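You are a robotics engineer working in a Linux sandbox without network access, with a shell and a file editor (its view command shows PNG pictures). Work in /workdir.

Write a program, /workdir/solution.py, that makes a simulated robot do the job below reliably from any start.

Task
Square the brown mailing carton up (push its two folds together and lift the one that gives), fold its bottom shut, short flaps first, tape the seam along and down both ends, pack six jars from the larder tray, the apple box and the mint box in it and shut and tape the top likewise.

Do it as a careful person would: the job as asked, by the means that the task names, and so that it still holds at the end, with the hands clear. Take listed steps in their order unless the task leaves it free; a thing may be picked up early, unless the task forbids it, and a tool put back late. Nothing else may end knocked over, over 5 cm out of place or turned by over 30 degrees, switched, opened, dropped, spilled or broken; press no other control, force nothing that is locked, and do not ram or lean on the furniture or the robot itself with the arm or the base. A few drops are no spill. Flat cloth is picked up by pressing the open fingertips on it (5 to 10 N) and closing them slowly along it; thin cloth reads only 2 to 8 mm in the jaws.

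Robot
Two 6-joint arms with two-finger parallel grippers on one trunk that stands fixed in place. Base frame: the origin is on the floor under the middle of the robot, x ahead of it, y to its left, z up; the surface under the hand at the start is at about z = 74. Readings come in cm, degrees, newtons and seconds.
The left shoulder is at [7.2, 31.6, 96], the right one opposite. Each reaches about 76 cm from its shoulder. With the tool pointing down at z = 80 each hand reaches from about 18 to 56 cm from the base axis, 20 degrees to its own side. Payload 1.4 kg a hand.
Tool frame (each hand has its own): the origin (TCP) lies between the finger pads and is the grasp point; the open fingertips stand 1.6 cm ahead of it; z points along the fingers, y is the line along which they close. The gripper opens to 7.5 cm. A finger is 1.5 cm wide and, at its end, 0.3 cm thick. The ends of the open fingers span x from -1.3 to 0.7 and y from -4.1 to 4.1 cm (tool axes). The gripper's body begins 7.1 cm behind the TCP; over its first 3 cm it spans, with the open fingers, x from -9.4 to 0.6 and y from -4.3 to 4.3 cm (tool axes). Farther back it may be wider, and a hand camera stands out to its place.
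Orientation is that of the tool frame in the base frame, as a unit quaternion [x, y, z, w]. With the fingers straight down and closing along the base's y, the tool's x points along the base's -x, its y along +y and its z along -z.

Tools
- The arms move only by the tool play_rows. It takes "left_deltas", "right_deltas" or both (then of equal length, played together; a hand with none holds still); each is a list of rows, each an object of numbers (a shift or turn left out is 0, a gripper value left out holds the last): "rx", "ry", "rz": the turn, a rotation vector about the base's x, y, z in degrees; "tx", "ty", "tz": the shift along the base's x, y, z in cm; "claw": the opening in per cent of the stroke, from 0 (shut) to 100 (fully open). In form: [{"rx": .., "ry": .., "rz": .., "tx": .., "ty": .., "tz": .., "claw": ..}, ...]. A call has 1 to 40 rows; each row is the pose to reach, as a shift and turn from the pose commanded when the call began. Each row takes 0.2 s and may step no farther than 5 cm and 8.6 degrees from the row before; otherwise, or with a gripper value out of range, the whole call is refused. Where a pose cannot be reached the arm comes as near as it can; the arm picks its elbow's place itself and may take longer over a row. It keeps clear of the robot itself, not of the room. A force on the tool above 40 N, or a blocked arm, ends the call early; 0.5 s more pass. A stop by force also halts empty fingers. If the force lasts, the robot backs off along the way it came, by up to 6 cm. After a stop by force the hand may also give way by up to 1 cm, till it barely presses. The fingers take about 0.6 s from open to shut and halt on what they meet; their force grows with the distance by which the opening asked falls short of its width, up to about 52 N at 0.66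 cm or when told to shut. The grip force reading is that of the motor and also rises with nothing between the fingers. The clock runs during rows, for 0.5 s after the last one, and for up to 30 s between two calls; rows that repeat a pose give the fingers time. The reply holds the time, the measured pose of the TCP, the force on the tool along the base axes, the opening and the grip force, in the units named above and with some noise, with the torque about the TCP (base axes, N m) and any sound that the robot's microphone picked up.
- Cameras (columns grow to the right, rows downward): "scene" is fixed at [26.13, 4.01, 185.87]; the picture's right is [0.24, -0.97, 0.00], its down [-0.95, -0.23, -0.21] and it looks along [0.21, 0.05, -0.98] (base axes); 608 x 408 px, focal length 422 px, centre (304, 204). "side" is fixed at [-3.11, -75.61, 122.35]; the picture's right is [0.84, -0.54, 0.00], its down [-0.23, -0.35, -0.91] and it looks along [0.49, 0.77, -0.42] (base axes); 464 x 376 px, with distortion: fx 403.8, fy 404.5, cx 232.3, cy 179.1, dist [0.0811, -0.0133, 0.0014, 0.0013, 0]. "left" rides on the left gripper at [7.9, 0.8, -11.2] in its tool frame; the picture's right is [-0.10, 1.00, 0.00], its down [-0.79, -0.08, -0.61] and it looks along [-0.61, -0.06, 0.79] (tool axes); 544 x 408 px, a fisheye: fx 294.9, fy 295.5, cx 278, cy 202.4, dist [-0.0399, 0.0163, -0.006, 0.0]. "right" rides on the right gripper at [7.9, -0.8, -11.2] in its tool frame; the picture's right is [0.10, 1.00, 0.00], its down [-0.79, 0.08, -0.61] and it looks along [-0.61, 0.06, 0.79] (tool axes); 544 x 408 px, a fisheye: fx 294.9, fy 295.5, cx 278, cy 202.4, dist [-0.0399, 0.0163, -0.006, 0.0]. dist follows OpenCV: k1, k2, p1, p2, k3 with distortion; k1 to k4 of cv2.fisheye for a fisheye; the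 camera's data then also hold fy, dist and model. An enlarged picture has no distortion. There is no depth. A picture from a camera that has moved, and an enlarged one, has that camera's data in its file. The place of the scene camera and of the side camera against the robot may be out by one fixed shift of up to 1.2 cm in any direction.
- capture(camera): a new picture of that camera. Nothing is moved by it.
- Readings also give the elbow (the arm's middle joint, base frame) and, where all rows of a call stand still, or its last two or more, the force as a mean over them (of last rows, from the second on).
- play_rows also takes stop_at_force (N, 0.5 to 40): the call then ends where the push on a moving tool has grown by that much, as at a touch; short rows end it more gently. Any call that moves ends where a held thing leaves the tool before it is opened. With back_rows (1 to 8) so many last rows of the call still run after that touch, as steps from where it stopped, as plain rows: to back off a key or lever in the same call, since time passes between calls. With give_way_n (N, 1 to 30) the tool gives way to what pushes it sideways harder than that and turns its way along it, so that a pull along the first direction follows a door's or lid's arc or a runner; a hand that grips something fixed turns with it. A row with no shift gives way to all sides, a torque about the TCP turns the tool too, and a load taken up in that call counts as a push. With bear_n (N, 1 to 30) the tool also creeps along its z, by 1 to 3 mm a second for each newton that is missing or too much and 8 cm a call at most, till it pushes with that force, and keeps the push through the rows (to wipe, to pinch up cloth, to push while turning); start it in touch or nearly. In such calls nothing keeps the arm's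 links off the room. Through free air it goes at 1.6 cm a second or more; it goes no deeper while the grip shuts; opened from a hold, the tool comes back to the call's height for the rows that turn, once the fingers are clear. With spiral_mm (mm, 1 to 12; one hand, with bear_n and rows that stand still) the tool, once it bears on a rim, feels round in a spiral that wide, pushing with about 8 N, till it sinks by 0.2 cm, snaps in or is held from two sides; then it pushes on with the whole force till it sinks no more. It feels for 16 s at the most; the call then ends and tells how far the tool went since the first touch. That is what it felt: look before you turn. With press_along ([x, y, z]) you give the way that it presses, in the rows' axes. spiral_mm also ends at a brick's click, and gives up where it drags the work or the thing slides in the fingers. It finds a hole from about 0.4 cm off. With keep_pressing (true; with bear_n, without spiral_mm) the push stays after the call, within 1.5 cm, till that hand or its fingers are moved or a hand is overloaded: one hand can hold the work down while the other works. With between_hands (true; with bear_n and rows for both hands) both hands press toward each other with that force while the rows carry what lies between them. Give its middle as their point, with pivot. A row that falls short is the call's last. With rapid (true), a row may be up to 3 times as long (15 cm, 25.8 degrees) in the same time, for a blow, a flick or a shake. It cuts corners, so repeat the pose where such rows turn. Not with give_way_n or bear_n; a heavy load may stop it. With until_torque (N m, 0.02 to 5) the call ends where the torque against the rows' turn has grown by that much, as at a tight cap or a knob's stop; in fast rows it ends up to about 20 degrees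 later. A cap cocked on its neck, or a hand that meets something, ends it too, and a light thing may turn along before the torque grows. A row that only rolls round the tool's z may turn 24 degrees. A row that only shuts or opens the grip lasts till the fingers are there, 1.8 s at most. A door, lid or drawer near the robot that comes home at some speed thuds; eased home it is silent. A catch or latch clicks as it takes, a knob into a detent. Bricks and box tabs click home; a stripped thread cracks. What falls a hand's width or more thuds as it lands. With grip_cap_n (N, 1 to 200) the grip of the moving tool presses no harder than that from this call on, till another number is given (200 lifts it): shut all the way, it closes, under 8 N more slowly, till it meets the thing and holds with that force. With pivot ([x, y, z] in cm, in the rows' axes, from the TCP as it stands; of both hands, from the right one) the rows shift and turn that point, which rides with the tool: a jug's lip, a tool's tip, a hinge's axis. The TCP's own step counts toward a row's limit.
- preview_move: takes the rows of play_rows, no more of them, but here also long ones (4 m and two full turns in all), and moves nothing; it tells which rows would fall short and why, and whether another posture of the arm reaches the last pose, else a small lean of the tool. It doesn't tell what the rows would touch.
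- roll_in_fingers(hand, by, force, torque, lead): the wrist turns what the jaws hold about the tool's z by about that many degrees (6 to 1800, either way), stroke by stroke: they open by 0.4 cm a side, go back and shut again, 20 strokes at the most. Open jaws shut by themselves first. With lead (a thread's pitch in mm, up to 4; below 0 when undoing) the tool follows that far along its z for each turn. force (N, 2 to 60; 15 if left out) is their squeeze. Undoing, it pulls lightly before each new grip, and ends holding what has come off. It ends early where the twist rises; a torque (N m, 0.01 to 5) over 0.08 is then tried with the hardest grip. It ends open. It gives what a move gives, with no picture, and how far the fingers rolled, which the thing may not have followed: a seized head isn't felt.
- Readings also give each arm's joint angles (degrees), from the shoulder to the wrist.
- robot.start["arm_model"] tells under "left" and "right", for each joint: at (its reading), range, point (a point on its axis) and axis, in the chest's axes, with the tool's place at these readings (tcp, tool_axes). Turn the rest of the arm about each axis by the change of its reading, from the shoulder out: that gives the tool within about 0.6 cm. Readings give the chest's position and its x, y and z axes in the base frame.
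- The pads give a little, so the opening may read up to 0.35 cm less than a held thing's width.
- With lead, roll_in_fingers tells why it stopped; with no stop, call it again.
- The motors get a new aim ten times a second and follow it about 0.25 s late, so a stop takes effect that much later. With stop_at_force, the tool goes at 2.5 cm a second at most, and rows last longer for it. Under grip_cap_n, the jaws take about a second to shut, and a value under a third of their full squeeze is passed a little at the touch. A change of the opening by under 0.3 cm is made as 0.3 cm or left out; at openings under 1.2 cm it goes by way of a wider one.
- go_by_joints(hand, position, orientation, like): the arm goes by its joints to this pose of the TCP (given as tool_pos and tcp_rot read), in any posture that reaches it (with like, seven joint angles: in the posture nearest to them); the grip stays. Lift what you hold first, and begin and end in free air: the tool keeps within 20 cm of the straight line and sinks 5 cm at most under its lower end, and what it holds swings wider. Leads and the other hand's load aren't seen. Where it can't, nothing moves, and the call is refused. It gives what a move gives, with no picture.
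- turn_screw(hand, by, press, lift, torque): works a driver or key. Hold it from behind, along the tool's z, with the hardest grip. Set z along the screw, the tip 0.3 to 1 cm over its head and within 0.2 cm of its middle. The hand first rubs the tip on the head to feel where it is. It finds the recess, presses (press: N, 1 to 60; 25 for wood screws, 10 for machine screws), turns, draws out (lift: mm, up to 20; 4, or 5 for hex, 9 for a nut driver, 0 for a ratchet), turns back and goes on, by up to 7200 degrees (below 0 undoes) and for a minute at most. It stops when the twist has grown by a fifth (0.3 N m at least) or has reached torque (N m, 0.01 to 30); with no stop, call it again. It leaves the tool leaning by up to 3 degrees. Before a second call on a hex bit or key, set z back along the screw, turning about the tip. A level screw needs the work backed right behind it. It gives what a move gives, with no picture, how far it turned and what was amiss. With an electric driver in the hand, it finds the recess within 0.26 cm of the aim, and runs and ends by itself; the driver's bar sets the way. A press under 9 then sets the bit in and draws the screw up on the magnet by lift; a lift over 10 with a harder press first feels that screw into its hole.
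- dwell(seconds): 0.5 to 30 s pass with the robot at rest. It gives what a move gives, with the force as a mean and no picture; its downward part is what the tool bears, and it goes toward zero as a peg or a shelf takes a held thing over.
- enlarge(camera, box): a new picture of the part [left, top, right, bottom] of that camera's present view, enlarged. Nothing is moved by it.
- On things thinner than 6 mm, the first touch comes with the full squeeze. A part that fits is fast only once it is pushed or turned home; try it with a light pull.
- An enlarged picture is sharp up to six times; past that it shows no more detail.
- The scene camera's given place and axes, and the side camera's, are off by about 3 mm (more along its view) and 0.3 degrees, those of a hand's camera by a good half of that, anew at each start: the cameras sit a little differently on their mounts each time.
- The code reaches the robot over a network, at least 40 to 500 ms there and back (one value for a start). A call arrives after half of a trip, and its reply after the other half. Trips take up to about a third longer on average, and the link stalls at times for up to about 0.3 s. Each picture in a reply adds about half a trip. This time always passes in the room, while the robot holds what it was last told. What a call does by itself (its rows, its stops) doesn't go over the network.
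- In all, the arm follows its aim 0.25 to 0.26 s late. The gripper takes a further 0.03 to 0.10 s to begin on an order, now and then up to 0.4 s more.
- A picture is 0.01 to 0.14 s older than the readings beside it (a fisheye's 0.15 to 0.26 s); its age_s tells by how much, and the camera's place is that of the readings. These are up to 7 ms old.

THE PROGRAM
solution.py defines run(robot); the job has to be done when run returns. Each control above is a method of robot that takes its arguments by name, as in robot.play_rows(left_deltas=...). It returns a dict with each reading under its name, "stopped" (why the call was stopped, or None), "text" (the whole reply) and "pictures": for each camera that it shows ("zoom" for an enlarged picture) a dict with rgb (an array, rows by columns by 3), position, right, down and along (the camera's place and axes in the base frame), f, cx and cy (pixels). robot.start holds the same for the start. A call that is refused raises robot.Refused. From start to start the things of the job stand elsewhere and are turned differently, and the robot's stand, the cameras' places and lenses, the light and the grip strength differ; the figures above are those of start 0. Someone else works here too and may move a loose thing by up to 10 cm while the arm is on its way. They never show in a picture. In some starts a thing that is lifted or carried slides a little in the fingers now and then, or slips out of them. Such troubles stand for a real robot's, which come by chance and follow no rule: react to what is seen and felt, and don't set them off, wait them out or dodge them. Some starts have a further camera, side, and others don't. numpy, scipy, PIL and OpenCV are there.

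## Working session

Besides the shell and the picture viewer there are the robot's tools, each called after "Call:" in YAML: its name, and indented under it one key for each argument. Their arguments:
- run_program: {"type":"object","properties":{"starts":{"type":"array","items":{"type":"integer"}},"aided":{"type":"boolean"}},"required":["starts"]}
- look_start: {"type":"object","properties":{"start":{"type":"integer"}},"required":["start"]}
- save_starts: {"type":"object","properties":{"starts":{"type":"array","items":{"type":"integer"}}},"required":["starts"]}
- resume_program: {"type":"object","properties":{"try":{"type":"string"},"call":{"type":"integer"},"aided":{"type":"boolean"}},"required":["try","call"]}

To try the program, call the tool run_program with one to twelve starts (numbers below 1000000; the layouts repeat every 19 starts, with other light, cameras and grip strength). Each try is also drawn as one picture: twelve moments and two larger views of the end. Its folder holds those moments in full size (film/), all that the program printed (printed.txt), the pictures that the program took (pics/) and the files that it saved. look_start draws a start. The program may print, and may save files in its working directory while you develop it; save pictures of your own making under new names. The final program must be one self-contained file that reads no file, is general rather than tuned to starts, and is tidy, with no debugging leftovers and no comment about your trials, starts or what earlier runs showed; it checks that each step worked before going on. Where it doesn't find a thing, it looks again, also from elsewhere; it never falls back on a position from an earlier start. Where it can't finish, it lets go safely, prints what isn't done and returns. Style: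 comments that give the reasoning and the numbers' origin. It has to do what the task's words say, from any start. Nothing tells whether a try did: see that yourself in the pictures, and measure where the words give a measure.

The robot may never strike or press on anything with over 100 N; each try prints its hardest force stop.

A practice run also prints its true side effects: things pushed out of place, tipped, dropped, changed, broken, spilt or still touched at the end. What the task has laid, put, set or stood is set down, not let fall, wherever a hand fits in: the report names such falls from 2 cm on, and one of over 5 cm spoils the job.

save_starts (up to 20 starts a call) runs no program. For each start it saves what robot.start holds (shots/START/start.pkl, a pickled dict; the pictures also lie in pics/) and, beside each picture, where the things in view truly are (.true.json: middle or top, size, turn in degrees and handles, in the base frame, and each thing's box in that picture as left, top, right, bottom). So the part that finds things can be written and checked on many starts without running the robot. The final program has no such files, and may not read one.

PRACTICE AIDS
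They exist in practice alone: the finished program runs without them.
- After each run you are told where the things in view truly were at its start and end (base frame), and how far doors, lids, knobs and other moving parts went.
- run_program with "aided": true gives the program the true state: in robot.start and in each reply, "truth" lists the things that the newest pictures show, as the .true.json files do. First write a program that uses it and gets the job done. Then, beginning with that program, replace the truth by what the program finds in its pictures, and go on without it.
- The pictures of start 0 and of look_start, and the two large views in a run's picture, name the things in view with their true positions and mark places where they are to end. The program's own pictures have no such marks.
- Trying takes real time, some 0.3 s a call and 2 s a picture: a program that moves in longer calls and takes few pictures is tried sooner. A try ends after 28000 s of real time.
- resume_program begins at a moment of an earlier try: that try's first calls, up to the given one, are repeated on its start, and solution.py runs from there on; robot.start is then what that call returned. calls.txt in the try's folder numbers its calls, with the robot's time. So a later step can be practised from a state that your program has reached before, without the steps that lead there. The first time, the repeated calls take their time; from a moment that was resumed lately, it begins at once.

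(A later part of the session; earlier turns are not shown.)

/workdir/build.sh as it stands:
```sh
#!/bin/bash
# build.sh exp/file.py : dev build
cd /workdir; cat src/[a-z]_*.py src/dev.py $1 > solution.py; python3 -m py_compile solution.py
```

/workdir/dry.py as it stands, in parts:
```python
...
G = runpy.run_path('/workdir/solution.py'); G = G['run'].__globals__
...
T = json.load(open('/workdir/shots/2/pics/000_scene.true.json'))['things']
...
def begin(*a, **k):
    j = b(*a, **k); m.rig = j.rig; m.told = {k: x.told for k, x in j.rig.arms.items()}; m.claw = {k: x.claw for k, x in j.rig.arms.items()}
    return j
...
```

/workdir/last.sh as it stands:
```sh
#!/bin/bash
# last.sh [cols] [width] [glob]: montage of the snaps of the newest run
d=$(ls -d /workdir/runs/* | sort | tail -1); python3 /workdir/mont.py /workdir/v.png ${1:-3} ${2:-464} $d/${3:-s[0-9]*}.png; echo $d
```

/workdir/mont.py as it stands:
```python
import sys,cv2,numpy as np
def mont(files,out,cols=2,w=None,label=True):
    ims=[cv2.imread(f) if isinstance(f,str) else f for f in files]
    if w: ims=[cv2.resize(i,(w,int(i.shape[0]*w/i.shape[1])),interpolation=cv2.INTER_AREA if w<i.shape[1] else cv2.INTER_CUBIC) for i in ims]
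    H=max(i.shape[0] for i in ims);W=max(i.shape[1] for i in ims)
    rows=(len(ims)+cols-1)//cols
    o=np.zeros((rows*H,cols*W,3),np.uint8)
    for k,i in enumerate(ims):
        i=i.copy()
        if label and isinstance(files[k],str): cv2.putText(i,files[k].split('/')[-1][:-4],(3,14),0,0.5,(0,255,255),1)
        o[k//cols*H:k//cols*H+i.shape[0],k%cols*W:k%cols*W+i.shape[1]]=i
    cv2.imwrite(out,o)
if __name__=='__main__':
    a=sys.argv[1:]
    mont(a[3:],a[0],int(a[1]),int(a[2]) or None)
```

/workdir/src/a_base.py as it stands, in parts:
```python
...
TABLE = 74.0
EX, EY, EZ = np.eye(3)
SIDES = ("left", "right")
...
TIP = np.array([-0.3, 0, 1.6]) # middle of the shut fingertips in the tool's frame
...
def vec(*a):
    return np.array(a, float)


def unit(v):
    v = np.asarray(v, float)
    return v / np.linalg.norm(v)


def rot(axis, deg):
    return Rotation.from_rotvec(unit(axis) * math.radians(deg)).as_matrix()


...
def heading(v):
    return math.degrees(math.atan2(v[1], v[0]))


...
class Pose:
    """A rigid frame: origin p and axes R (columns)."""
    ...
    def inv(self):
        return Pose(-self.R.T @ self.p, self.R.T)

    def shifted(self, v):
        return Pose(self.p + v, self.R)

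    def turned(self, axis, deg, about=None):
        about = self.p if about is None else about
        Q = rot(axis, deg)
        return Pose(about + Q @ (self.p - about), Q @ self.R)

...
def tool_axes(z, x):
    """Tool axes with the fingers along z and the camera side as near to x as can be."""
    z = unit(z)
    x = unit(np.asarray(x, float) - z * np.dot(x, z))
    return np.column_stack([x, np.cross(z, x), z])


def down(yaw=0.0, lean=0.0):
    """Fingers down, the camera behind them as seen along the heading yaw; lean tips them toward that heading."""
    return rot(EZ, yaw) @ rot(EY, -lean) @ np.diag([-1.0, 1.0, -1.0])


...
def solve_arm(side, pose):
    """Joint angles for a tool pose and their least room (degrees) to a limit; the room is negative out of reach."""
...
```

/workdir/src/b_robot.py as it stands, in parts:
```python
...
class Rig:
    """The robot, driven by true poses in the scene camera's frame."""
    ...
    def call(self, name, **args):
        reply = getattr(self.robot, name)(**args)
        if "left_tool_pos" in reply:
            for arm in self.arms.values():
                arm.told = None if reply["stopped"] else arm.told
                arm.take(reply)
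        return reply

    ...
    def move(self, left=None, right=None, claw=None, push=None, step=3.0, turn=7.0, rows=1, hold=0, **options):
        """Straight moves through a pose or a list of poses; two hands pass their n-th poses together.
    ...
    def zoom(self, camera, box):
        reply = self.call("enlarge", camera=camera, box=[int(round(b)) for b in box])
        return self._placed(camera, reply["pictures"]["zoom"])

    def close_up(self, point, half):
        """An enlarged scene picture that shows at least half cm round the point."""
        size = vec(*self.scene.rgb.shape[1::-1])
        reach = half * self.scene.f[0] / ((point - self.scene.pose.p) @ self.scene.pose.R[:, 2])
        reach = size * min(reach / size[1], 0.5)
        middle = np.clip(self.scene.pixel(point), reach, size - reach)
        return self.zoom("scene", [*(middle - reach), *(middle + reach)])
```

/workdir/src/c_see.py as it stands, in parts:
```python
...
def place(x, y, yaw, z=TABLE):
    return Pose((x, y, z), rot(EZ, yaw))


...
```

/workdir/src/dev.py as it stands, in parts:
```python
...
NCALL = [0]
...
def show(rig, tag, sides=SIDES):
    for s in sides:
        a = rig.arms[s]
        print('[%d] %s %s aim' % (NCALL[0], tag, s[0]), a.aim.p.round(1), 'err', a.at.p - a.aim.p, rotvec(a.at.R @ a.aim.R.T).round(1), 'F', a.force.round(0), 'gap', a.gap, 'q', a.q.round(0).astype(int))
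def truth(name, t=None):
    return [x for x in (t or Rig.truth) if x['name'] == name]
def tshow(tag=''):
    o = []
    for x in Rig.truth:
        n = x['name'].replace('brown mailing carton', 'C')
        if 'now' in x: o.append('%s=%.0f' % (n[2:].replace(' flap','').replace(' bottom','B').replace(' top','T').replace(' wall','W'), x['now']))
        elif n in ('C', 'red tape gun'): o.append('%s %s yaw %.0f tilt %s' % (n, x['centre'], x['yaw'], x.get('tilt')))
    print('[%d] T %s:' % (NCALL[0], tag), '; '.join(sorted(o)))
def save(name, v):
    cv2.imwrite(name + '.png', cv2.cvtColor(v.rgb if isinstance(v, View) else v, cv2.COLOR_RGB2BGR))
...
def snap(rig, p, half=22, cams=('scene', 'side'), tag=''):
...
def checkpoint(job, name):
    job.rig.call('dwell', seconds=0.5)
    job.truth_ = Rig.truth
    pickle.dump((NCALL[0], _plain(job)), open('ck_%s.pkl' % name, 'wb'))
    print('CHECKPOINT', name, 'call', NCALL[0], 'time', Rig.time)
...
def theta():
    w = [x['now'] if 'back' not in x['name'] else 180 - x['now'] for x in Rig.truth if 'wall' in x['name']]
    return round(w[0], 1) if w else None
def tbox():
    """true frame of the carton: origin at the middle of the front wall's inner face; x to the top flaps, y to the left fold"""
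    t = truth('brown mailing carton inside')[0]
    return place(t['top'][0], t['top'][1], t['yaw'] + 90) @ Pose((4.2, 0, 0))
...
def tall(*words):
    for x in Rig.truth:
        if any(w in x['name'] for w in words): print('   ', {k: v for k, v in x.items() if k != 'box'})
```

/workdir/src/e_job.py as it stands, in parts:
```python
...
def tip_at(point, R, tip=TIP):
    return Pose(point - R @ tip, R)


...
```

View /workdir/v.png

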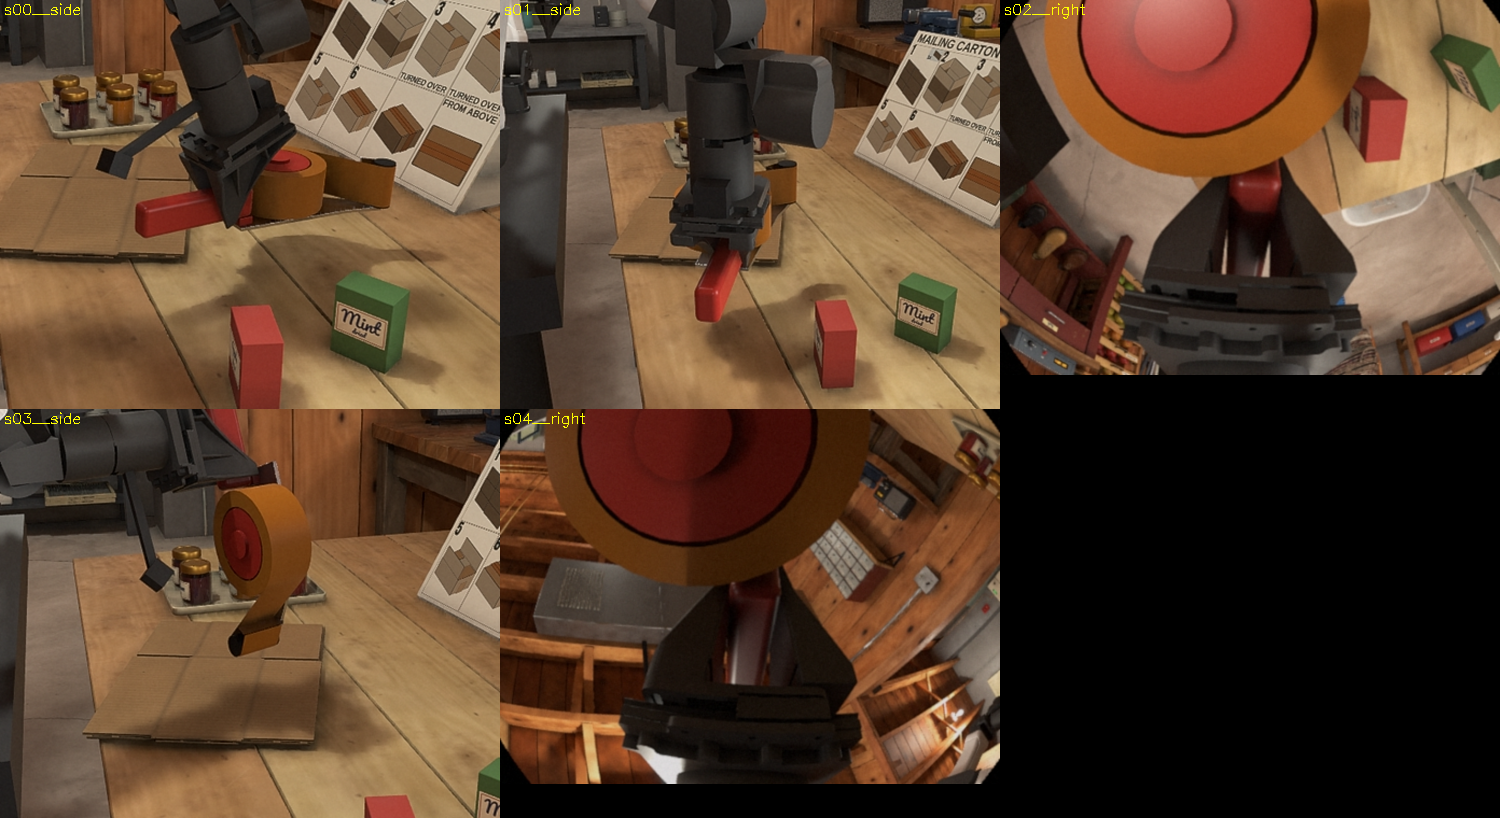

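```bash
cd /workdir && cat > exp/e14.py <<'E'
def run(robot):
    job=begin(robot,'017_start2','c'); rig=job.rig; R=rig.right; L=rig.left
    B=Pose((-1.6,0,-0.7),down(180))
    def gun(u,z,psi):
        gx=-EZ*math.cos(math.radians(psi))-EX*math.sin(math.radians(psi)); gy=-EX*math.cos(math.radians(psi))+EZ*math.sin(math.radians(psi))
        return C@Pose((u,0,z),np.column_stack([gx,gy,np.cross(gx,gy)]))@Pose((-16.45,3.4,0))@B
    C=place(*job.flat(4,-6,0)[:2],105,75.2); t=C.R[:,0]
    R.contact=B.inv()(16.45,-3.4,0); R.load=(B.inv()(4,1.5,0),3.7)
    def rep(tag,pic=True):
        e=C.inv()(R.at(R.contact)); c=truth('brown mailing carton')
        print(NCALL[0],tag,'roller',e,'F',(C.R.T@R.force).round(0),c[0]['centre'] if c else '',[x['name'] for x in Rig.truth if 'tape' in x['name'] and 'gun' not in x['name']])
        if pic:
            with open(os.devnull,'w') as f:
                o=sys.stdout; sys.stdout=f; snap(rig,R.at(R.contact)+2*EZ,half=9,cams=('side',),tag=tag); sys.stdout=o
    p=job.flat@tip_at(vec(-4,15,1.0),rot(EX,-20)@down(0))
    rig.move(left=p.shifted(5*EZ),claw=0); rig.move(left=p,push=-10*EZ,step=1)
    rig.move(right=gun(-9,3,20),step=1.5); rep('above',0)
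    rig.move(right=gun(-9,1.2,20),push=-2*EZ,step=.5,hold=2); rep('p2')
    rig.move(right=gun(-6,1.2,20),step=.6); rep('p2_3cm')
    rig.move(right=gun(-6,1.2,20),push=-8*EZ,rows=2); rig.move(right=gun(0,1.2,20),step=.8); rep('p8_6cm')
    rig.move(right=gun(2,3.2,20),push=0,step=.5); rep('up2')
    rig.move(right=gun(3,1.2,20),push=-5*EZ,step=.5); rig.move(right=gun(5,1.2,0),step=.6); rep('dn',0)
    for psi in (-30,-42,-52,-62):
        rig.move(right=gun(5,1.2,psi),turn=4); rep('psi%d'%psi)
    rig.move(right=gun(7,1.2,-62),step=.6); rep('on')
    rig.move(right=gun(8,5,-40),push=0,step=1); rep('off')
    rig.move(right=gun(-5,10,0)); snap(rig,C.p,half=14)
    tall('tape')
E
./build.sh exp/e14.py && python3 dry.py
```

```text
  [57] LIMIT right room -1.2 at row 3/6 [ 44.36 -19.15  94.52] [ 21.   5. 167. -89.  95. -19.]
  [59] LIMIT right room -1.1 at row 0/5 [ 44.2  -18.57  94.52] [ 23.   6. 167. -89.  97. -19.]
  [68] LIMIT right room -19.5 at row 7/8 [ 44.6  -20.07  90.33] [   8.   27.  168. -108.   83.   27.]
  [70] LIMIT right room -31.5 at row 3/4 [ 45.29 -22.61  87.54] [  -1.   42.  164. -119.   74.   39.]
  [72] LIMIT right room -38.9 at row 2/3 [ 45.73 -24.27  84.83] [  -6.   54.  159. -127.   68.   48.]
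  [74] LIMIT right room -43.9 at row 2/3 [ 46.04 -25.44  81.87] [ -10.   65.  153. -132.   64.   58.]
  [76] LIMIT right room -46.1 at row 3/4 [ 45.53 -23.51  81.87] [  -5.   66.  154. -134.   69.   58.]
  [78] LIMIT right room -45.3 at row 0/11 [ 45.43 -23.13  82.78] [  -4.   63.  156. -133.   70.   57.]
  [80] LIMIT right room -9.9 at row 0/6 [ 44.5  -19.68  93.74] [  9.  11. 167. -98.  83.  35.]
dry time 34
```

Call:
resume_program:
  try: "017_start2"
  call: 53
  aided: true

```text
start 2: the program ran to its end; ended at 141 s after 29 calls; force stops 1, the hardest at 40 N; side effects: pc carton left is still touched; pc carton left bottom is still touched; pc gun is still touched; picture: runs/018_start2/film.png
truly, at the start (base frame, cm): brown mailing carton middle [42.4, 0.3, 74.2], turned -110.0 degrees; jar middle [57.4, 30.7, 77.7], turned -90.0 degrees; brown mailing carton inside top [38.4, 1.7, 81.8], turned -110.0 degrees; jar middle [57.4, 22.3, 77.7], turned -81.0 degrees; jar middle [49.5, 30.7, 77.7], turned -81.0 degrees; jar middle [49.5, 22.3, 77.7], turned -99.0 degrees; jar middle [41.6, 30.7, 77.7], turned -99.0 degrees; jar middle [41.6, 22.3, 77.7], turned -90.0 degrees; apple box middle [43.8, -51.8, 77.6], turned -102.0 degrees; mint box middle [56.1, -49.3, 77.6], turned -58.0 degrees; brown mailing carton back bottom flap middle [29.1, -10.8, 75.1], turned to 0.0 degrees (shut 90.0, open 0.0); brown mailing carton back wall middle [37.1, -13.8, 75.1], turned to 178.0 degrees (shut 90.0, open 0.0); brown mailing carton right bottom flap middle [28.2, -14.2, 74.4], turned to -0.0 degrees (shut 90.0, open 0.0); brown mailing carton right wall middle [35.9, -17.1, 74.4], turned to 2.0 degrees (shut 90.0, open 0.0); brown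 mailing carton back top flap middle [45.2, -16.8, 75.1], turned to 0.0 degrees (shut 90.0, open 0.0); brown mailing carton right top flap middle [43.6, -19.9, 74.4], turned to -0.0 degrees (shut 90.0, open 0.0)
truly, at the end (base frame, cm): brown mailing carton middle [42.3, 0.3, 74.2], turned -110.0 degrees; jar middle [57.4, 30.7, 77.7], turned -90.0 degrees; brown mailing carton inside top [38.4, 1.7, 81.8], turned -110.0 degrees; jar middle [57.4, 22.3, 77.7], turned -81.0 degrees; jar middle [49.5, 30.7, 77.7], turned -81.0 degrees; jar middle [49.5, 22.3, 77.7], turned -99.0 degrees; jar middle [41.6, 30.7, 77.7], turned -99.0 degrees; jar middle [41.6, 22.3, 77.7], turned -90.0 degrees; apple box middle [43.8, -51.8, 77.6], turned -102.0 degrees; mint box middle [56.1, -49.3, 77.6], turned -58.0 degrees; red tape gun middle [41.6, -18.6, 84.3], turned 121.0 degrees; brown mailing carton left wall middle [43.6, 3.5, 74.8], turned to 2.0 degrees (shut 90.0, open 0.0); brown mailing carton left bottom flap middle [35.8, 6.4, 74.8], turned to 0.0 degrees (shut 90.0, open 0.0); brown mailing carton front bottom flap middle [34.2, 3.2, 74.2], turned to 0.0 degrees (shut 90.0, open 0.0); brown mailing carton back top flap middle [45.2, -16.8, 75.1], turned to 0.4 degrees (shut 90.0, open 0.0); brown mailing carton right top flap middle [43.7, -20.0, 74.4], turned to -0.0 degrees (shut 90.0, open 0.0)
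truly, parts that move: brown mailing carton back bottom flap turns from 90 (shut) to 0 (open) degrees: 0 at the start, 0 to 0 on the way, 0 at the end; brown mailing carton back wall turns from 90 (shut) to 0 (open) degrees: 178 at the start, 178 to 178 on the way, 178 at the end; brown mailing carton right bottom flap turns from 90 (shut) to 0 (open) degrees: -0 at the start, -0 to -0 on the way, -0 at the end; brown mailing carton right wall turns from 90 (shut) to 0 (open) degrees: 2 at the start, 2 to 2 on the way, 2 at the end; brown mailing carton back top flap turns from 90 (shut) to 0 (open) degrees: 0 at the start, 0 to 0.4 on the way, 0.4 at the end; brown mailing carton right top flap turns from 90 (shut) to 0 (open) degrees: -0 at the start, -0 to -0 on the way, -0 at the end; brown mailing carton left wall turns from 90 (shut) to 0 (open) degrees: 2 at the start, 2 to 2 on the way, 2 at the end; brown mailing carton left bottom flap turns from 90 (shut) to 0 (open) degrees: 0 at the start, 0 to 0 on the way, 0 at the end

  [68] LIMIT right room -19.5 at row 7/8 [ 44.6  -20.07  90.33] [   8.   27.  168. -108.   83.   27.]
  [68] play_rows STOPPED: stopped in row 8 (right hand): the force on the tool passed its limit at 40 N (the reading
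68 psi-30 roller [8.23 2.89 1.45] F [0. 2. 6.] [42.4, 0.3, 74.2] []
  [70] LIMIT right room -36.6 at row 2/3 [ 45.29 -22.61  87.54] [  -1.   42.  164. -125.   74.   44.]
  [70] | right hand out of reach, approached as far as the arm can: row 1 (row 1: joint 4 at its end (1 is at the shoulder); short by 2.7 cm and 5.0 degrees)
70 psi-42 roller [8.98 2.69 2.55] F [0. 1. 5.] [42.3, 0.3, 74.2] []
  [72] LIMIT right room -43.2 at row 2/3 [ 45.73 -24.27  84.83] [  -6.   54.  159. -131.   68.   55.]
  [72] | right hand out of reach, approached as far as the arm can: row 1 (row 1: joint 4 at its end (1 is at the shoulder); short by 1.7 cm and 6.0 degrees)
72 psi-52 roller [9.34 3.54 2.5 ] F [-0.  1.  6.] [42.3, 0.3, 74.2] []
  [74] LIMIT right room -47.6 at row 2/3 [ 46.04 -25.44  81.87] [ -10.   64.  153. -136.   64.   65.]
  [74] | right hand out of reach, approached as far as the arm can: row 1 (row 1: joint 4 at its end (1 is at the shoulder); short by 1.4 cm and 5.0 degrees)
74 psi-62 roller [9.54 4.73 2.22] F [1. 1. 4.] [42.3, 0.3, 74.2] []
  [76] LIMIT right room -50.3 at row 3/4 [ 45.53 -23.51  81.87] [  -5.   66.  154. -138.   69.   65.]
  [76] | right hand out of reach, approached as far as the arm can: row 1 (row 1: joint 4 at its end (1 is at the shoulder); short by 0.6 cm and 1.0 degrees)
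76 on roller [9.07 4.19 2.49] F [-0.  1.  4.] [42.3, 0.3, 74.2] []
  [78] LIMIT right room -49.3 at row 0/11 [ 45.43 -23.13  82.78] [  -4.   63.  156. -137.   70.   63.]
  [78] | right hand out of reach, approached as far as the arm can: row 1 (row 1: joint 4 at its end (1 is at the shoulder); short by 1.1 cm and 3.0 degrees)
78 off roller [8.08 2.38 1.7 ] F [0. 1. 5.] [42.3, 0.3, 74.2] []
  [80] LIMIT right room -9.9 at row 0/6 [ 44.5  -19.68  93.74] [  9.  11. 167. -98.  83.  35.]
  [80] | right hand out of reach, approached as far as the arm can: row 1 (row 1: joint 4 at its end (1 is at the shoulder); short by 3.2 cm and 7.0 degrees)
[82] T : C [42.3, 0.3, 74.2] yaw -110 tilt 0; backT=0; frontB=0; leftB=0; leftW=2; red tape gun [41.6, -18.6, 84.3] yaw 121 tilt 79; rightT=-0
    {'name': 'red tape gun', 'centre': [41.6, -18.6, 84.3], 'size': [30.7, 12.5, 5.8], 'yaw': 121.0, 'tilt': 79, 'foot_top_z': [68.3, 100.3], 'handles': [[44.7, -22.6, 92.4]]}
```

```bash
cd /workdir && ./last.sh 4 400
```

```text
/workdir/runs/018_start2
```

View /workdir/v.png

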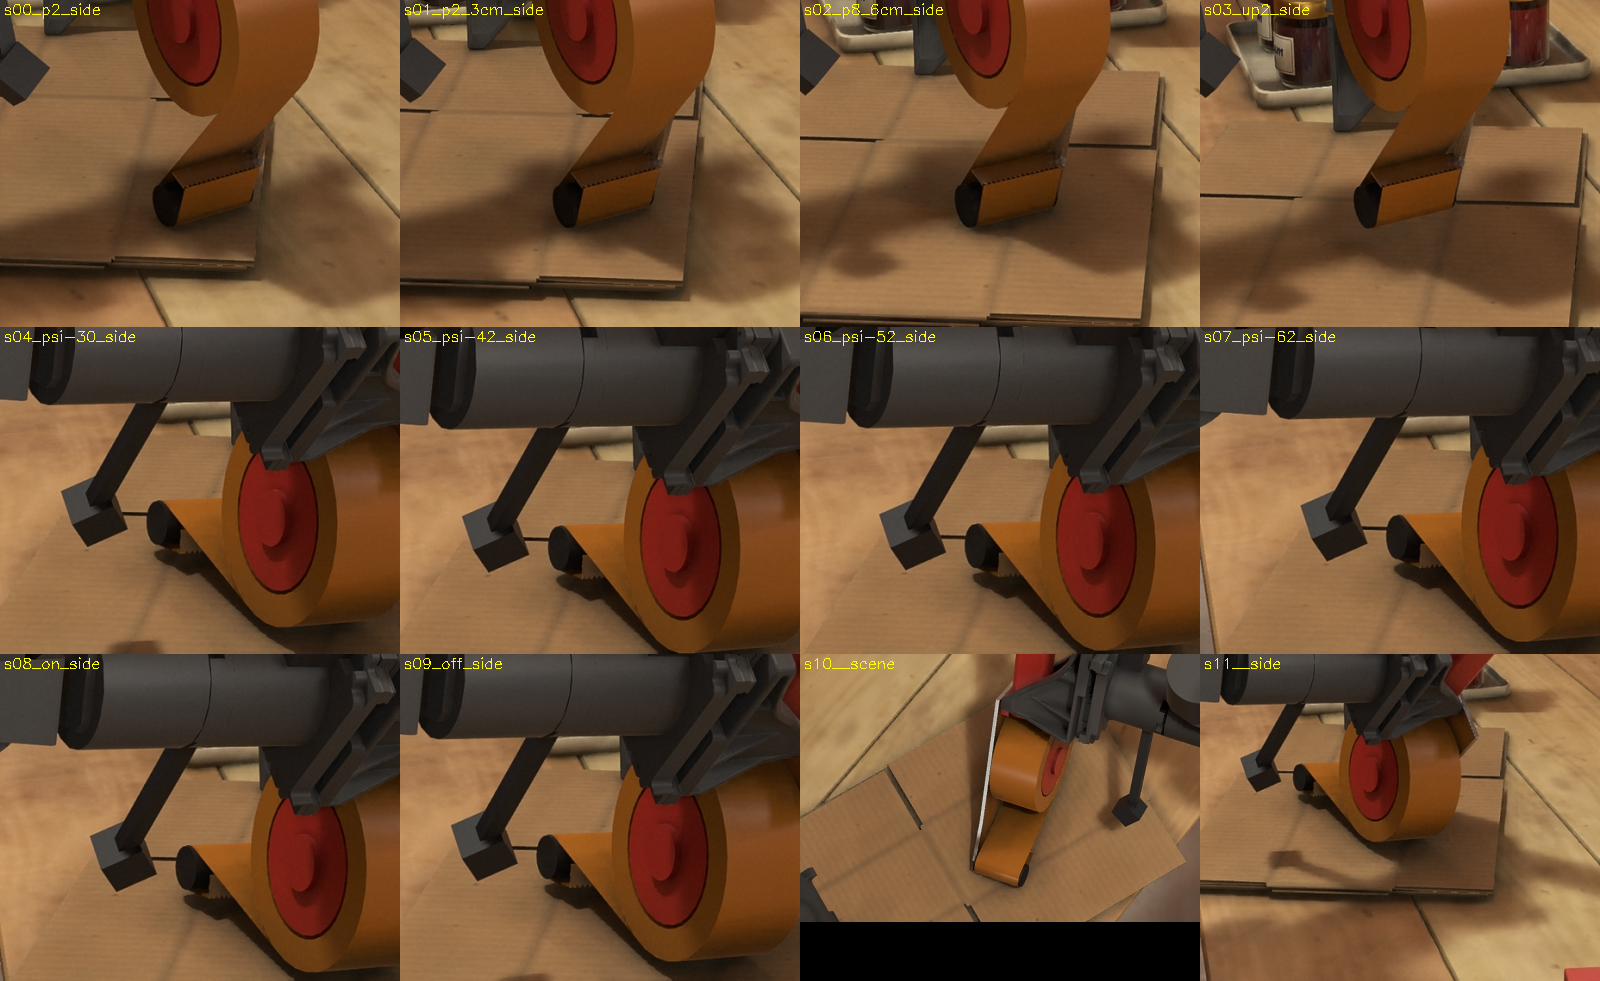

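```bash
cd /workdir && grep -v "LIMIT\|out of reach" runs/018_start2/printed.txt | head -9 | cut -c1-220; cat > k.py <<'E'
exec(open('off.py').read())
import glob
print(glob.glob('runs/003_start12/pics/*zoom.png'), glob.glob('runs/004_start12/pics/*zoom.png')[:3])
E
python3 k.py; python3 mont.py v.png 2 780 runs/003_start12/pics/004_zoom.png runs/018_start2/s02*.png
```

```text
56 above roller [-9.02 -0.03  3.17] F [-0.  2. -2.] [42.4, 0.3, 74.2] []
57 p2 roller [-8.97 -0.12  1.25] F [ 1. -0.  1.] [42.4, 0.3, 74.2] []
59 p2_3cm roller [-6.26  0.03  1.29] F [-0.  1.  0.] [42.4, 0.3, 74.2] []
62 p8_6cm roller [-0.96  0.27  1.28] F [-2.  2.  6.] [42.4, 0.3, 74.2] []
64 up2 roller [ 2.2  -0.21  3.41] F [-0. -0. -2.] [42.4, 0.3, 74.2] []
67 dn roller [ 4.59 -0.08  1.32] F [ 0. -2.  1.] [42.4, 0.3, 74.2] []
  [68] play_rows STOPPED: stopped in row 8 (right hand): the force on the tool passed its limit at 40 N (the reading
68 psi-30 roller [8.23 2.89 1.45] F [0. 2. 6.] [42.4, 0.3, 74.2] []
70 psi-42 roller [8.98 2.69 2.55] F [0. 1. 5.] [42.3, 0.3, 74.2] []
['runs/003_start12/pics/004_zoom.png', 'runs/003_start12/pics/023_zoom.png', 'runs/003_start12/pics/018_zoom.png', 'runs/003_start12/pics/014_zoom.png', 'runs/003_start12/pics/020_zoom.png', 'runs/003_start12/pics/016_zoom.png', 'runs/003_start12/pics/013_zoom.png', 'runs/003_start12/pics/017_zoom.png'] ['runs/004_start12/pics/004_zoom.png', 'runs/004_start12/pics/008_zoom.png', 'runs/004_start12/pics/005_zoom.png']
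```

```bash
cd /workdir && python3 mont.py v.png 4 390 runs/003_start12/pics/*zoom.png; grep -i -n "tape\|stick\|sound" runs/018_start2/calls.txt | head; sed -n 57,64p runs/018_start2/calls.txt | cut -c1-200
```

```text
57 110.7 s play_rows
58 111.2 s enlarge
59 113.3 s play_rows
60 113.7 s enlarge
61 115.3 s play_rows
62 117.8 s play_rows
63 118.3 s enlarge
64 120.6 s play_rows
```

View /workdir/v.png

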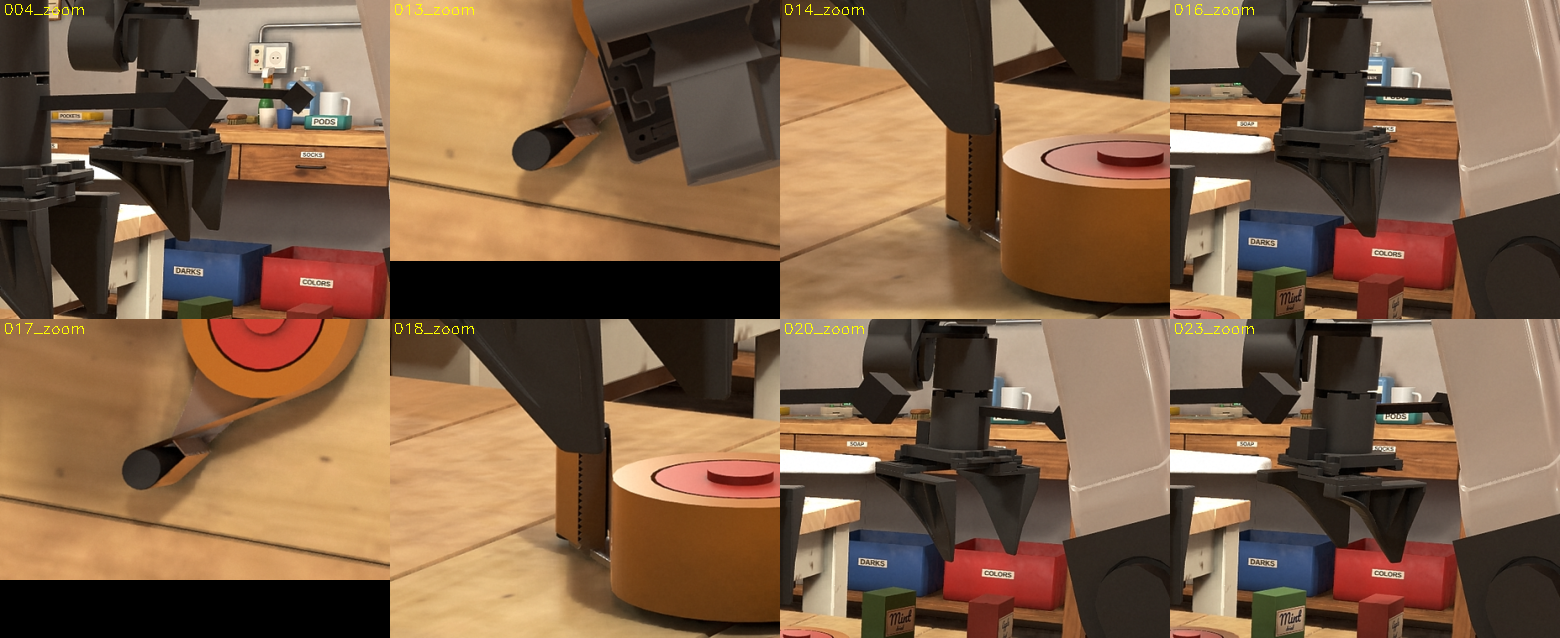

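```bash
cd /workdir
cat > k.py <<'E'
exec(open('off.py').read())
import itertools
corners=np.array([[x,y,z] for x in (-11,11) for y in (-7.85,7.85) for z in (-12.3,12.3)])
# box frame: x long axis (to the left), y toward back wall, z to the top flaps
def path(c0,y0,c1,y1,n=7):
    out=[]
    for t in np.linspace(0,1,n):
        R=rot(EZ,y0+t*(y1-y0))@rot(EY,90*t)@np.column_stack([EY,EZ,EX])
        b=Pose((*(np.array(c0)*(1-t)+t*np.array(c1)),0),R); b.p[2]=TABLE+(1.0 if t else 0)-b(corners)[:,2].min(); out.append(b)
    return out
res=[]
for side,g,sx,u in itertools.product(SIDES,(-60,-45,-30,0,30,45,60),(1,-1),(-6,0,6)):
    hold=Pose((u,7.68,-12.3+2.0),tool_axes(rot(EY,g)@EZ,sx*EX))
    for cy in (-7,2,11):
      for c1x in (42,47):
        best=(-999,)
        for c0x,y0 in itertools.product((40,44,48),(0,15,30)):
            r=[solve_arm(side,b@hold)[1] for b in path((c0x,cy),y0,(c1x,cy),42,5)]
            best=max(best,(round(min(r)),c0x,y0))
        res.append(((side,g,sx,u),cy,c1x,best))
from collections import defaultdict
D=defaultdict(list)
for k,cy,cx,b in res: D[k].append(b)
for k in sorted(D,key=lambda k:-min(b[0] for b in D[k]))[:10]: print(k,D[k])
E
python3 k.py
```

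```text
('left', -60, 1, -6) [(21, 48, 30), (21, 48, 30), (6, 48, 30), (6, 48, 30), (-8, 48, 30), (-8, 48, 30)]
('left', -45, 1, -6) [(26, 44, 30), (-12, 48, 30), (13, 48, 30), (13, 48, 30), (-2, 48, 30), (-2, 48, 30)]
('left', -45, 1, 0) [(17, 48, 30), (17, 48, 30), (2, 48, 30), (2, 48, 30), (-14, 48, 30), (-14, 48, 30)]
('left', -30, 1, 6) [(14, 48, 30), (14, 48, 30), (-1, 48, 30), (-1, 48, 30), (-18, 48, 30), (-18, 48, 30)]
('left', -60, 1, 0) [(10, 48, 30), (10, 48, 30), (-5, 48, 30), (-5, 48, 30), (-21, 48, 30), (-21, 48, 30)]
('left', -30, 1, 0) [(16, 48, 30), (-23, 48, 30), (10, 48, 30), (10, 48, 30), (-5, 48, 30), (-5, 48, 30)]
('left', -45, 1, 6) [(6, 48, 30), (6, 48, 30), (-10, 48, 30), (-10, 48, 30), (-29, 48, 30), (-29, 48, 30)]
('left', -60, 1, 6) [(-1, 48, 30), (-1, 48, 30), (-18, 48, 30), (-18, 48, 30), (-39, 48, 30), (-39, 48, 30)]
('left', -30, -1, 6) [(-48, 48, 30), (-45, 48, 30), (-35, 48, 30), (-33, 48, 30), (-39, 48, 30), (-39, 48, 30)]
('left', -45, -1, 6) [(-49, 48, 30), (-46, 48, 30), (-37, 48, 30), (-35, 48, 30), (-28, 48, 0), (-28, 48, 0)]
```

```bash
cd /workdir && cat > k.py <<'E'
exec(open('off.py').read())
import itertools
corners=np.array([[x,y,z] for x in (-11,11) for y in (-7.85,7.85) for z in (-12.3,12.3)])
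def path(c0,y0,c1,y1,hold,p0,n=7):
    out=[]
    for t in np.linspace(0,1,n):
        R=rot(EZ,y0+t*(y1-y0))@rot(EY,90*t)@np.column_stack([EY,EZ,EX])
        b=Pose((*(np.array(c0)*(1-t)+t*np.array(c1)),0),R); b.p[2]=TABLE+(1.0 if t else 0)-b(corners)[:,2].min()
        out.append(b@hold.turned(EX,p0*(1-t),vec(0,7.68,-4.8)))
    return out
res={}
for y0 in (0,20):
  res={}
  for g,u in itertools.product((-60,-50,-40,-30),(-7,-3,1)):
    hold=Pose((u,7.68,-12.3+2.0),tool_axes(rot(EY,g)@EZ,EX))
    o=[]
    for cy in (-7,2,11):
      for c1x in (42,47):
        best=(-999,)
        for c0x in (40,44,48):
            r=[solve_arm('left',p)[1] for p in path((c0x,cy),y0,(c1x,cy),42,hold,25,5)]
            best=max(best,(round(min(r)),c0x))
        o.append(best)
    res[g,u]=o
  print(y0,path((44,0),0,(44,0),42,hold,25)[0].R[:,2])
  for k in sorted(res,key=lambda k:-min(b[0] for b in res[k]))[:5]: print(k,res[k])
E
python3 k.py
```

```text
0 [ 0.78 -0.5  -0.37]
(-60, -7) [(34, 48), (34, 48), (26, 48), (26, 48), (18, 48), (18, 48)]
(-60, -3) [(30, 48), (30, 48), (24, 48), (24, 48), (14, 48), (14, 48)]
(-50, -3) [(38, 48), (36, 44), (27, 48), (27, 48), (13, 48), (13, 48)]
(-50, -7) [(36, 40), (12, 44), (33, 48), (33, 48), (19, 48), (19, 48)]
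(-60, 1) [(27, 48), (27, 48), (19, 48), (19, 48), (11, 48), (11, 48)]
20 [ 0.78 -0.5  -0.37]
(-60, -7) [(43, 48), (39, 44), (32, 48), (32, 48), (24, 48), (24, 48)]
(-50, -3) [(48, 44), (37, 44), (38, 48), (38, 48), (24, 48), (24, 48)]
(-40, 1) [(43, 48), (33, 44), (38, 48), (38, 48), (21, 48), (21, 48)]
(-60, -3) [(38, 48), (38, 48), (28, 48), (28, 48), (20, 48), (20, 48)]
(-50, 1) [(44, 48), (44, 48), (32, 48), (32, 48), (15, 48), (15, 48)]
```

```bash
cd /workdir
cat > exp/e15.py <<'E'
def run(robot):
    job=begin(robot,'015_start2','b'); rig=job.rig; L,R=rig.left,rig.right
    T=tbox().shifted(job.off); G=place(45,-4,0)
    relL,relR=T.inv()@L.aim,T.inv()@R.aim
    print(relL(L.contact),relR(R.contact),theta())
    def rt(T,th,lean,fwd,drop):
        c=vec(-2,-11-15*math.cos(math.radians(th)),0.7+15*math.sin(math.radians(th)))
        c+=drop*vec(0,1/math.tan(math.radians(th)),-1)+vec(0,-0.35/math.sin(math.radians(th)),0)
        return T@tip_at(c,rot(EY,-fwd)@rot(EX,lean)@down(0),R.contact)
    u=unit(vec(0,22,-15))
    rig.move(left=G@relL,right=rt(G,90,29,22,1.0),push={'left':-3*u,'right':3*u},step=1.2,turn=4); tshow('carried')
    rig.move(right=rt(G,92,12,22,1.45),step=.6,turn=4); show(rig,'straddle',['right'])
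    rig.move(right=rt(G,92,12,22,1.45),push=vec(0,2,-7),rows=3); show(rig,'press',['right']); print(theta())
    snap(rig,G(0,0,10),cams=('side',))
    rig.move(left=[L.aim.shifted(vec(0,3,3)),L.aim.shifted(vec(-4,10,14))],push=0); print(theta())
    rig.move(right=[rt(G,t,12,22,1.45) for t in np.arange(96,133,4)],push=vec(0,1,-6),step=1); print(theta(),R.force)
    for k in range(2): rig.call('dwell',seconds=4); print(theta())
    for t in (115,100,85):
        rig.move(right=rt(G,t,12,22,1.45).shifted(vec(0,-1,1)*(t<=100)),push=0,step=0.8); print(t,theta())
    rig.move(right=R.aim.shifted(vec(-3,-4,4))); print('rest',theta()); rig.move(right=Pose((25,-35,98),down(20))); print(theta())
    checkpoint(job,'d')
    T=tbox().shifted(job.off); th=theta(); L.contact=R.contact=TIP
    box=T@Pose((0,-15*math.cos(math.radians(th)),0.35+15*math.sin(math.radians(th))-7.5),np.column_stack([EY,EZ,EX]))
    hold=Pose((0.5,7.68,-12.3+1.5),tool_axes(rot(EY,-42)@EZ,EX))
    def held(b,p): return b@hold.turned(EX,p,vec(0,7.68,-4.8))
    grip=held(box,22); back=grip.shifted(-5*grip.R[:,2])
    rig.move(left=[back.shifted(3*EZ),back],claw=100); rig.move(left=grip,step=1.5); snap(rig,box.p,cams=('side',))
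    rig.move(left=grip,claw=0,hold=4,grip_cap_n=20); show(rig,'grip',['left']); tshow()
    corners=np.array([[x,y,z] for x in (-11,11) for y in (-7.85,7.85) for z in (-12.3,12.3)])
    path=[]; c1=vec(44,-3,0)
    for t in np.linspace(0,1,13):
        b=Pose(box.p+t*(c1-box.p),rot(EZ,t*(132-heading(box.R[:,0])))@rot(box.R[:,0],90*t)@box.R)
        b.p[2]+=TABLE+min(1,t*8)*2.0-b(corners)[:,2].min(); path.append(held(b,22-10*t))
    rig.move(left=path[:5],step=1.5,turn=5); snap(rig,box.p+5*EZ,cams=('side',))
    rig.move(left=path[5:9],step=1.5,turn=5); snap(rig,box.p+5*EZ,cams=('side',))
    rig.move(left=path[9:],step=1.5,turn=5); snap(rig,box.p+5*EZ,cams=('side',))
    end=held(b.shifted(-2*EZ),0)
    rig.move(left=end,step=0.5,turn=3); show(rig,'down',['left'])
    rig.move(left=end,claw=50,hold=2,grip_cap_n=200); rig.move(left=end.shifted(-5*end.R[:,2])); rig.move(left=Pose((20,42,100),down(0,20)))
    snap(rig,vec(44,-3,88)); tall('carton inside'); 
    save('card',rig.close_up(vec(84,-3,90),16))
    checkpoint(job,'e')
E
./build.sh exp/e15.py && python3 dry.py
```

```text
dry time 53
```

Call:
resume_program:
  try: "015_start2"
  call: 61
  aided: true

```text
start 2: the program crashed; ended at 137 s after 14 calls; force stops 0; side effects: none; picture: runs/019_start2/film.png
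truly, at the start (base frame, cm): brown mailing carton middle [42.4, 0.3, 74.2], turned -110.0 degrees; jar middle [57.4, 30.7, 77.7], turned -90.0 degrees; brown mailing carton inside top [38.4, 1.7, 81.8], turned -110.0 degrees; jar middle [57.4, 22.3, 77.7], turned -81.0 degrees; jar middle [49.5, 30.7, 77.7], turned -81.0 degrees; jar middle [49.5, 22.3, 77.7], turned -99.0 degrees; jar middle [41.6, 30.7, 77.7], turned -99.0 degrees; jar middle [41.6, 22.3, 77.7], turned -90.0 degrees; apple box middle [43.8, -51.8, 77.6], turned -102.0 degrees; mint box middle [56.1, -49.3, 77.6], turned -58.0 degrees; brown mailing carton back bottom flap middle [29.1, -10.8, 75.1], turned to 0.0 degrees (shut 90.0, open 0.0); brown mailing carton back wall middle [37.1, -13.8, 75.1], turned to 178.0 degrees (shut 90.0, open 0.0); brown mailing carton right bottom flap middle [28.2, -14.2, 74.4], turned to -0.0 degrees (shut 90.0, open 0.0); brown mailing carton right wall middle [35.9, -17.1, 74.4], turned to 2.0 degrees (shut 90.0, open 0.0); brown mailing carton back top flap middle [45.2, -16.8, 75.1], turned to 0.0 degrees (shut 90.0, open 0.0); brown mailing carton right top flap middle [43.6, -19.9, 74.4], turned to -0.0 degrees (shut 90.0, open 0.0)
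truly, at the end (base frame, cm): brown mailing carton middle [43.6, -4.8, 74.2], turned -95.0 degrees; jar middle [57.4, 30.7, 77.7], turned -90.0 degrees; jar middle [57.4, 22.3, 77.7], turned -81.0 degrees; jar middle [49.5, 30.7, 77.7], turned -81.0 degrees; jar middle [49.5, 22.3, 77.7], turned -99.0 degrees; jar middle [41.6, 30.7, 77.7], turned -99.0 degrees; jar middle [41.6, 22.3, 77.7], turned -90.0 degrees; apple box middle [43.8, -51.8, 77.6], turned -102.0 degrees; mint box middle [56.1, -49.3, 77.6], turned -58.0 degrees; brown mailing carton left bottom flap middle [36.4, 7.4, 81.9], turned to 0.0 degrees (shut 90.0, open 0.0); brown mailing carton left wall middle [44.6, 6.6, 81.9], turned to 92.2 degrees (shut 90.0, open 0.0); brown mailing carton left top flap middle [52.8, 5.9, 81.9], turned to 0.0 degrees (shut 90.0, open 0.0); larder tray middle [49.5, 26.5, 74.7], turned -90.0 degrees; brown mailing carton back bottom flap middle [35.0, -3.5, 89.5], turned to 0.0 degrees (shut 90.0, open 0.0); brown mailing carton back wall middle [43.6, -4.2, 89.5], turned to 87.8 degrees (shut 90.0, open 0.0); brown mailing carton front bottom flap middle [35.0, -4.0, 74.2], turned to 0.6 degrees (shut 90.0, open 0.0)
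truly, parts that move: brown mailing carton back bottom flap turns from 90 (shut) to 0 (open) degrees: 0 at the start, 0 to 0 on the way, 0 at the end; brown mailing carton back wall turns from 90 (shut) to 0 (open) degrees: 178 at the start, 45 to 178 on the way, 87.8 at the end; brown mailing carton right bottom flap turns from 90 (shut) to 0 (open) degrees: -0 at the start, -0 to -0 on the way, -0 at the end; brown mailing carton right wall turns from 90 (shut) to 0 (open) degrees: 2 at the start, 2 to 135 on the way, 92.2 at the end; brown mailing carton back top flap turns from 90 (shut) to 0 (open) degrees: 0 at the start, 0 to 0 on the way, 0 at the end; brown mailing carton right top flap turns from 90 (shut) to 0 (open) degrees: -0 at the start, -0 to -0 on the way, -0 at the end; brown mailing carton left wall turns from 90 (shut) to 0 (open) degrees: 90.8 at the start, 90.8 to 135 on the way, 92.2 at the end; brown mailing carton left bottom flap turns from 90 (shut) to 0 (open) degrees: 0 at the start, 0 to 0 on the way, 0 at the end
[-2.09 10.89 -0.03] [ -2.09 -11.11  15.4 ] 90.8
[62] T carried: C [43.4, -5.1, 74.5] yaw -96 tilt 2; backB=0; backW=84; leftB=0; leftT=0; leftW=96; rightB=-0; rightW=96
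[63] straddle r aim [ 41.8 -11.5  90.3] err [-0.1   0.64  0.2 ] [2.4 0.3 1. ] F [-2. -3.  2.] gap 7.51 q [ 25  12 110  28  85  24]
[64] press r aim [ 41.8 -11.5  90.3] err [-0.11  0.81  0.15] [2.7 0.8 0.2] F [ 2. -1.  7.] gap 7.51 q [ 25  13 110  29  85  25]
98.8
[65] T : C [43.7, -5.0, 74.3] yaw -95 tilt 1; backB=0; backW=81; leftB=0; leftT=0; leftW=99; rightB=-0; rightW=99
98.4
135.0 [-0.5 -1.7  3.4]
135.0
135.0
115 118.9
100 97.7
85 92.2
rest 92.2
92.2
CHECKPOINT d call 75 time 136.5
Traceback (most recent call last):
  File "solution.py", line 796, in run
    T=tbox().shifted(job.off); th=theta(); L.contact=R.contact=TIP
      ~~~~^^
  File "solution.py", line 764, in tbox
    t = truth('brown mailing carton inside')[0]
        ~~~~~~~~~~~~~~~~~~~~~~~~~~~~~~~~~~~~^^^
IndexError: list index out of range
```

```bash
cd /workdir && ./last.sh 4 400 "[sc][0-9a]*"; head -c 1500 $(ls -d runs/* | tail -1)/printed.txt
```

```text
/workdir/runs/019_start2
[-2.09 10.89 -0.03] [ -2.09 -11.11  15.4 ] 90.8
[62] T carried: C [43.4, -5.1, 74.5] yaw -96 tilt 2; backB=0; backW=84; leftB=0; leftT=0; leftW=96; rightB=-0; rightW=96
[63] straddle r aim [ 41.8 -11.5  90.3] err [-0.1   0.64  0.2 ] [2.4 0.3 1. ] F [-2. -3.  2.] gap 7.51 q [ 25  12 110  28  85  24]
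[64] press r aim [ 41.8 -11.5  90.3] err [-0.11  0.81  0.15] [2.7 0.8 0.2] F [ 2. -1.  7.] gap 7.51 q [ 25  13 110  29  85  25]
98.8
[65] T : C [43.7, -5.0, 74.3] yaw -95 tilt 1; backB=0; backW=81; leftB=0; leftT=0; leftW=99; rightB=-0; rightW=99
98.4
135.0 [-0.5 -1.7  3.4]
135.0
135.0
115 118.9
100 97.7
85 92.2
rest 92.2
92.2
CHECKPOINT d call 75 time 136.5
Traceback (most recent call last):
  File "solution.py", line 796, in run
    T=tbox().shifted(job.off); th=theta(); L.contact=R.contact=TIP
      ~~~~^^
  File "solution.py", line 764, in tbox
    t = truth('brown mailing carton inside')[0]
        ~~~~~~~~~~~~~~~~~~~~~~~~~~~~~~~~~~~~^^^
IndexError: list index out of range
```

View /workdir/v.png

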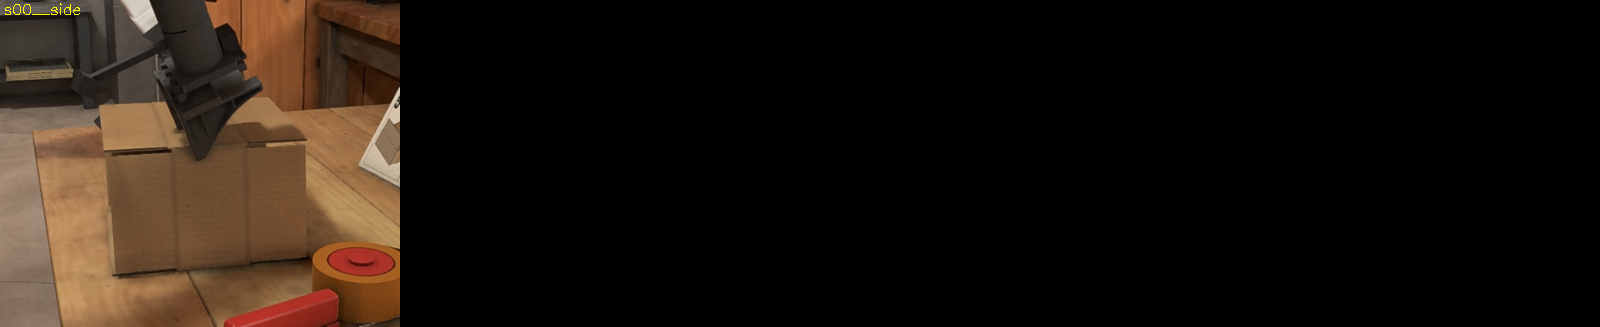

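```bash
cd /workdir
python3 - <<'E'
import re
s=open('src/dev.py').read()
s=s.replace("""    t = truth('brown mailing carton inside')[0]
    return place(t['top'][0], t['top'][1], t['yaw'] + 90) @ Pose((4.2, 0, 0))""","""    t = truth('brown mailing carton')[0]
    return place(t['centre'][0], t['centre'][1], t['yaw'] + 90)""")
open('src/dev.py','w').write(s)
s=open('exp/e15.py').read()
i=s.index("    T=tbox().shifted(job.off); th=theta(); L.contact")
open('exp/e16.py','w').write("def run(robot):\n    job=begin(robot,'019_start2','d'); rig=job.rig; L,R=rig.left,rig.right\n"+s[i:].replace("tall('carton inside'); ","tall('carton')"))
E
./build.sh exp/e16.py && python3 dry.py
```

```text
dry time 24
```

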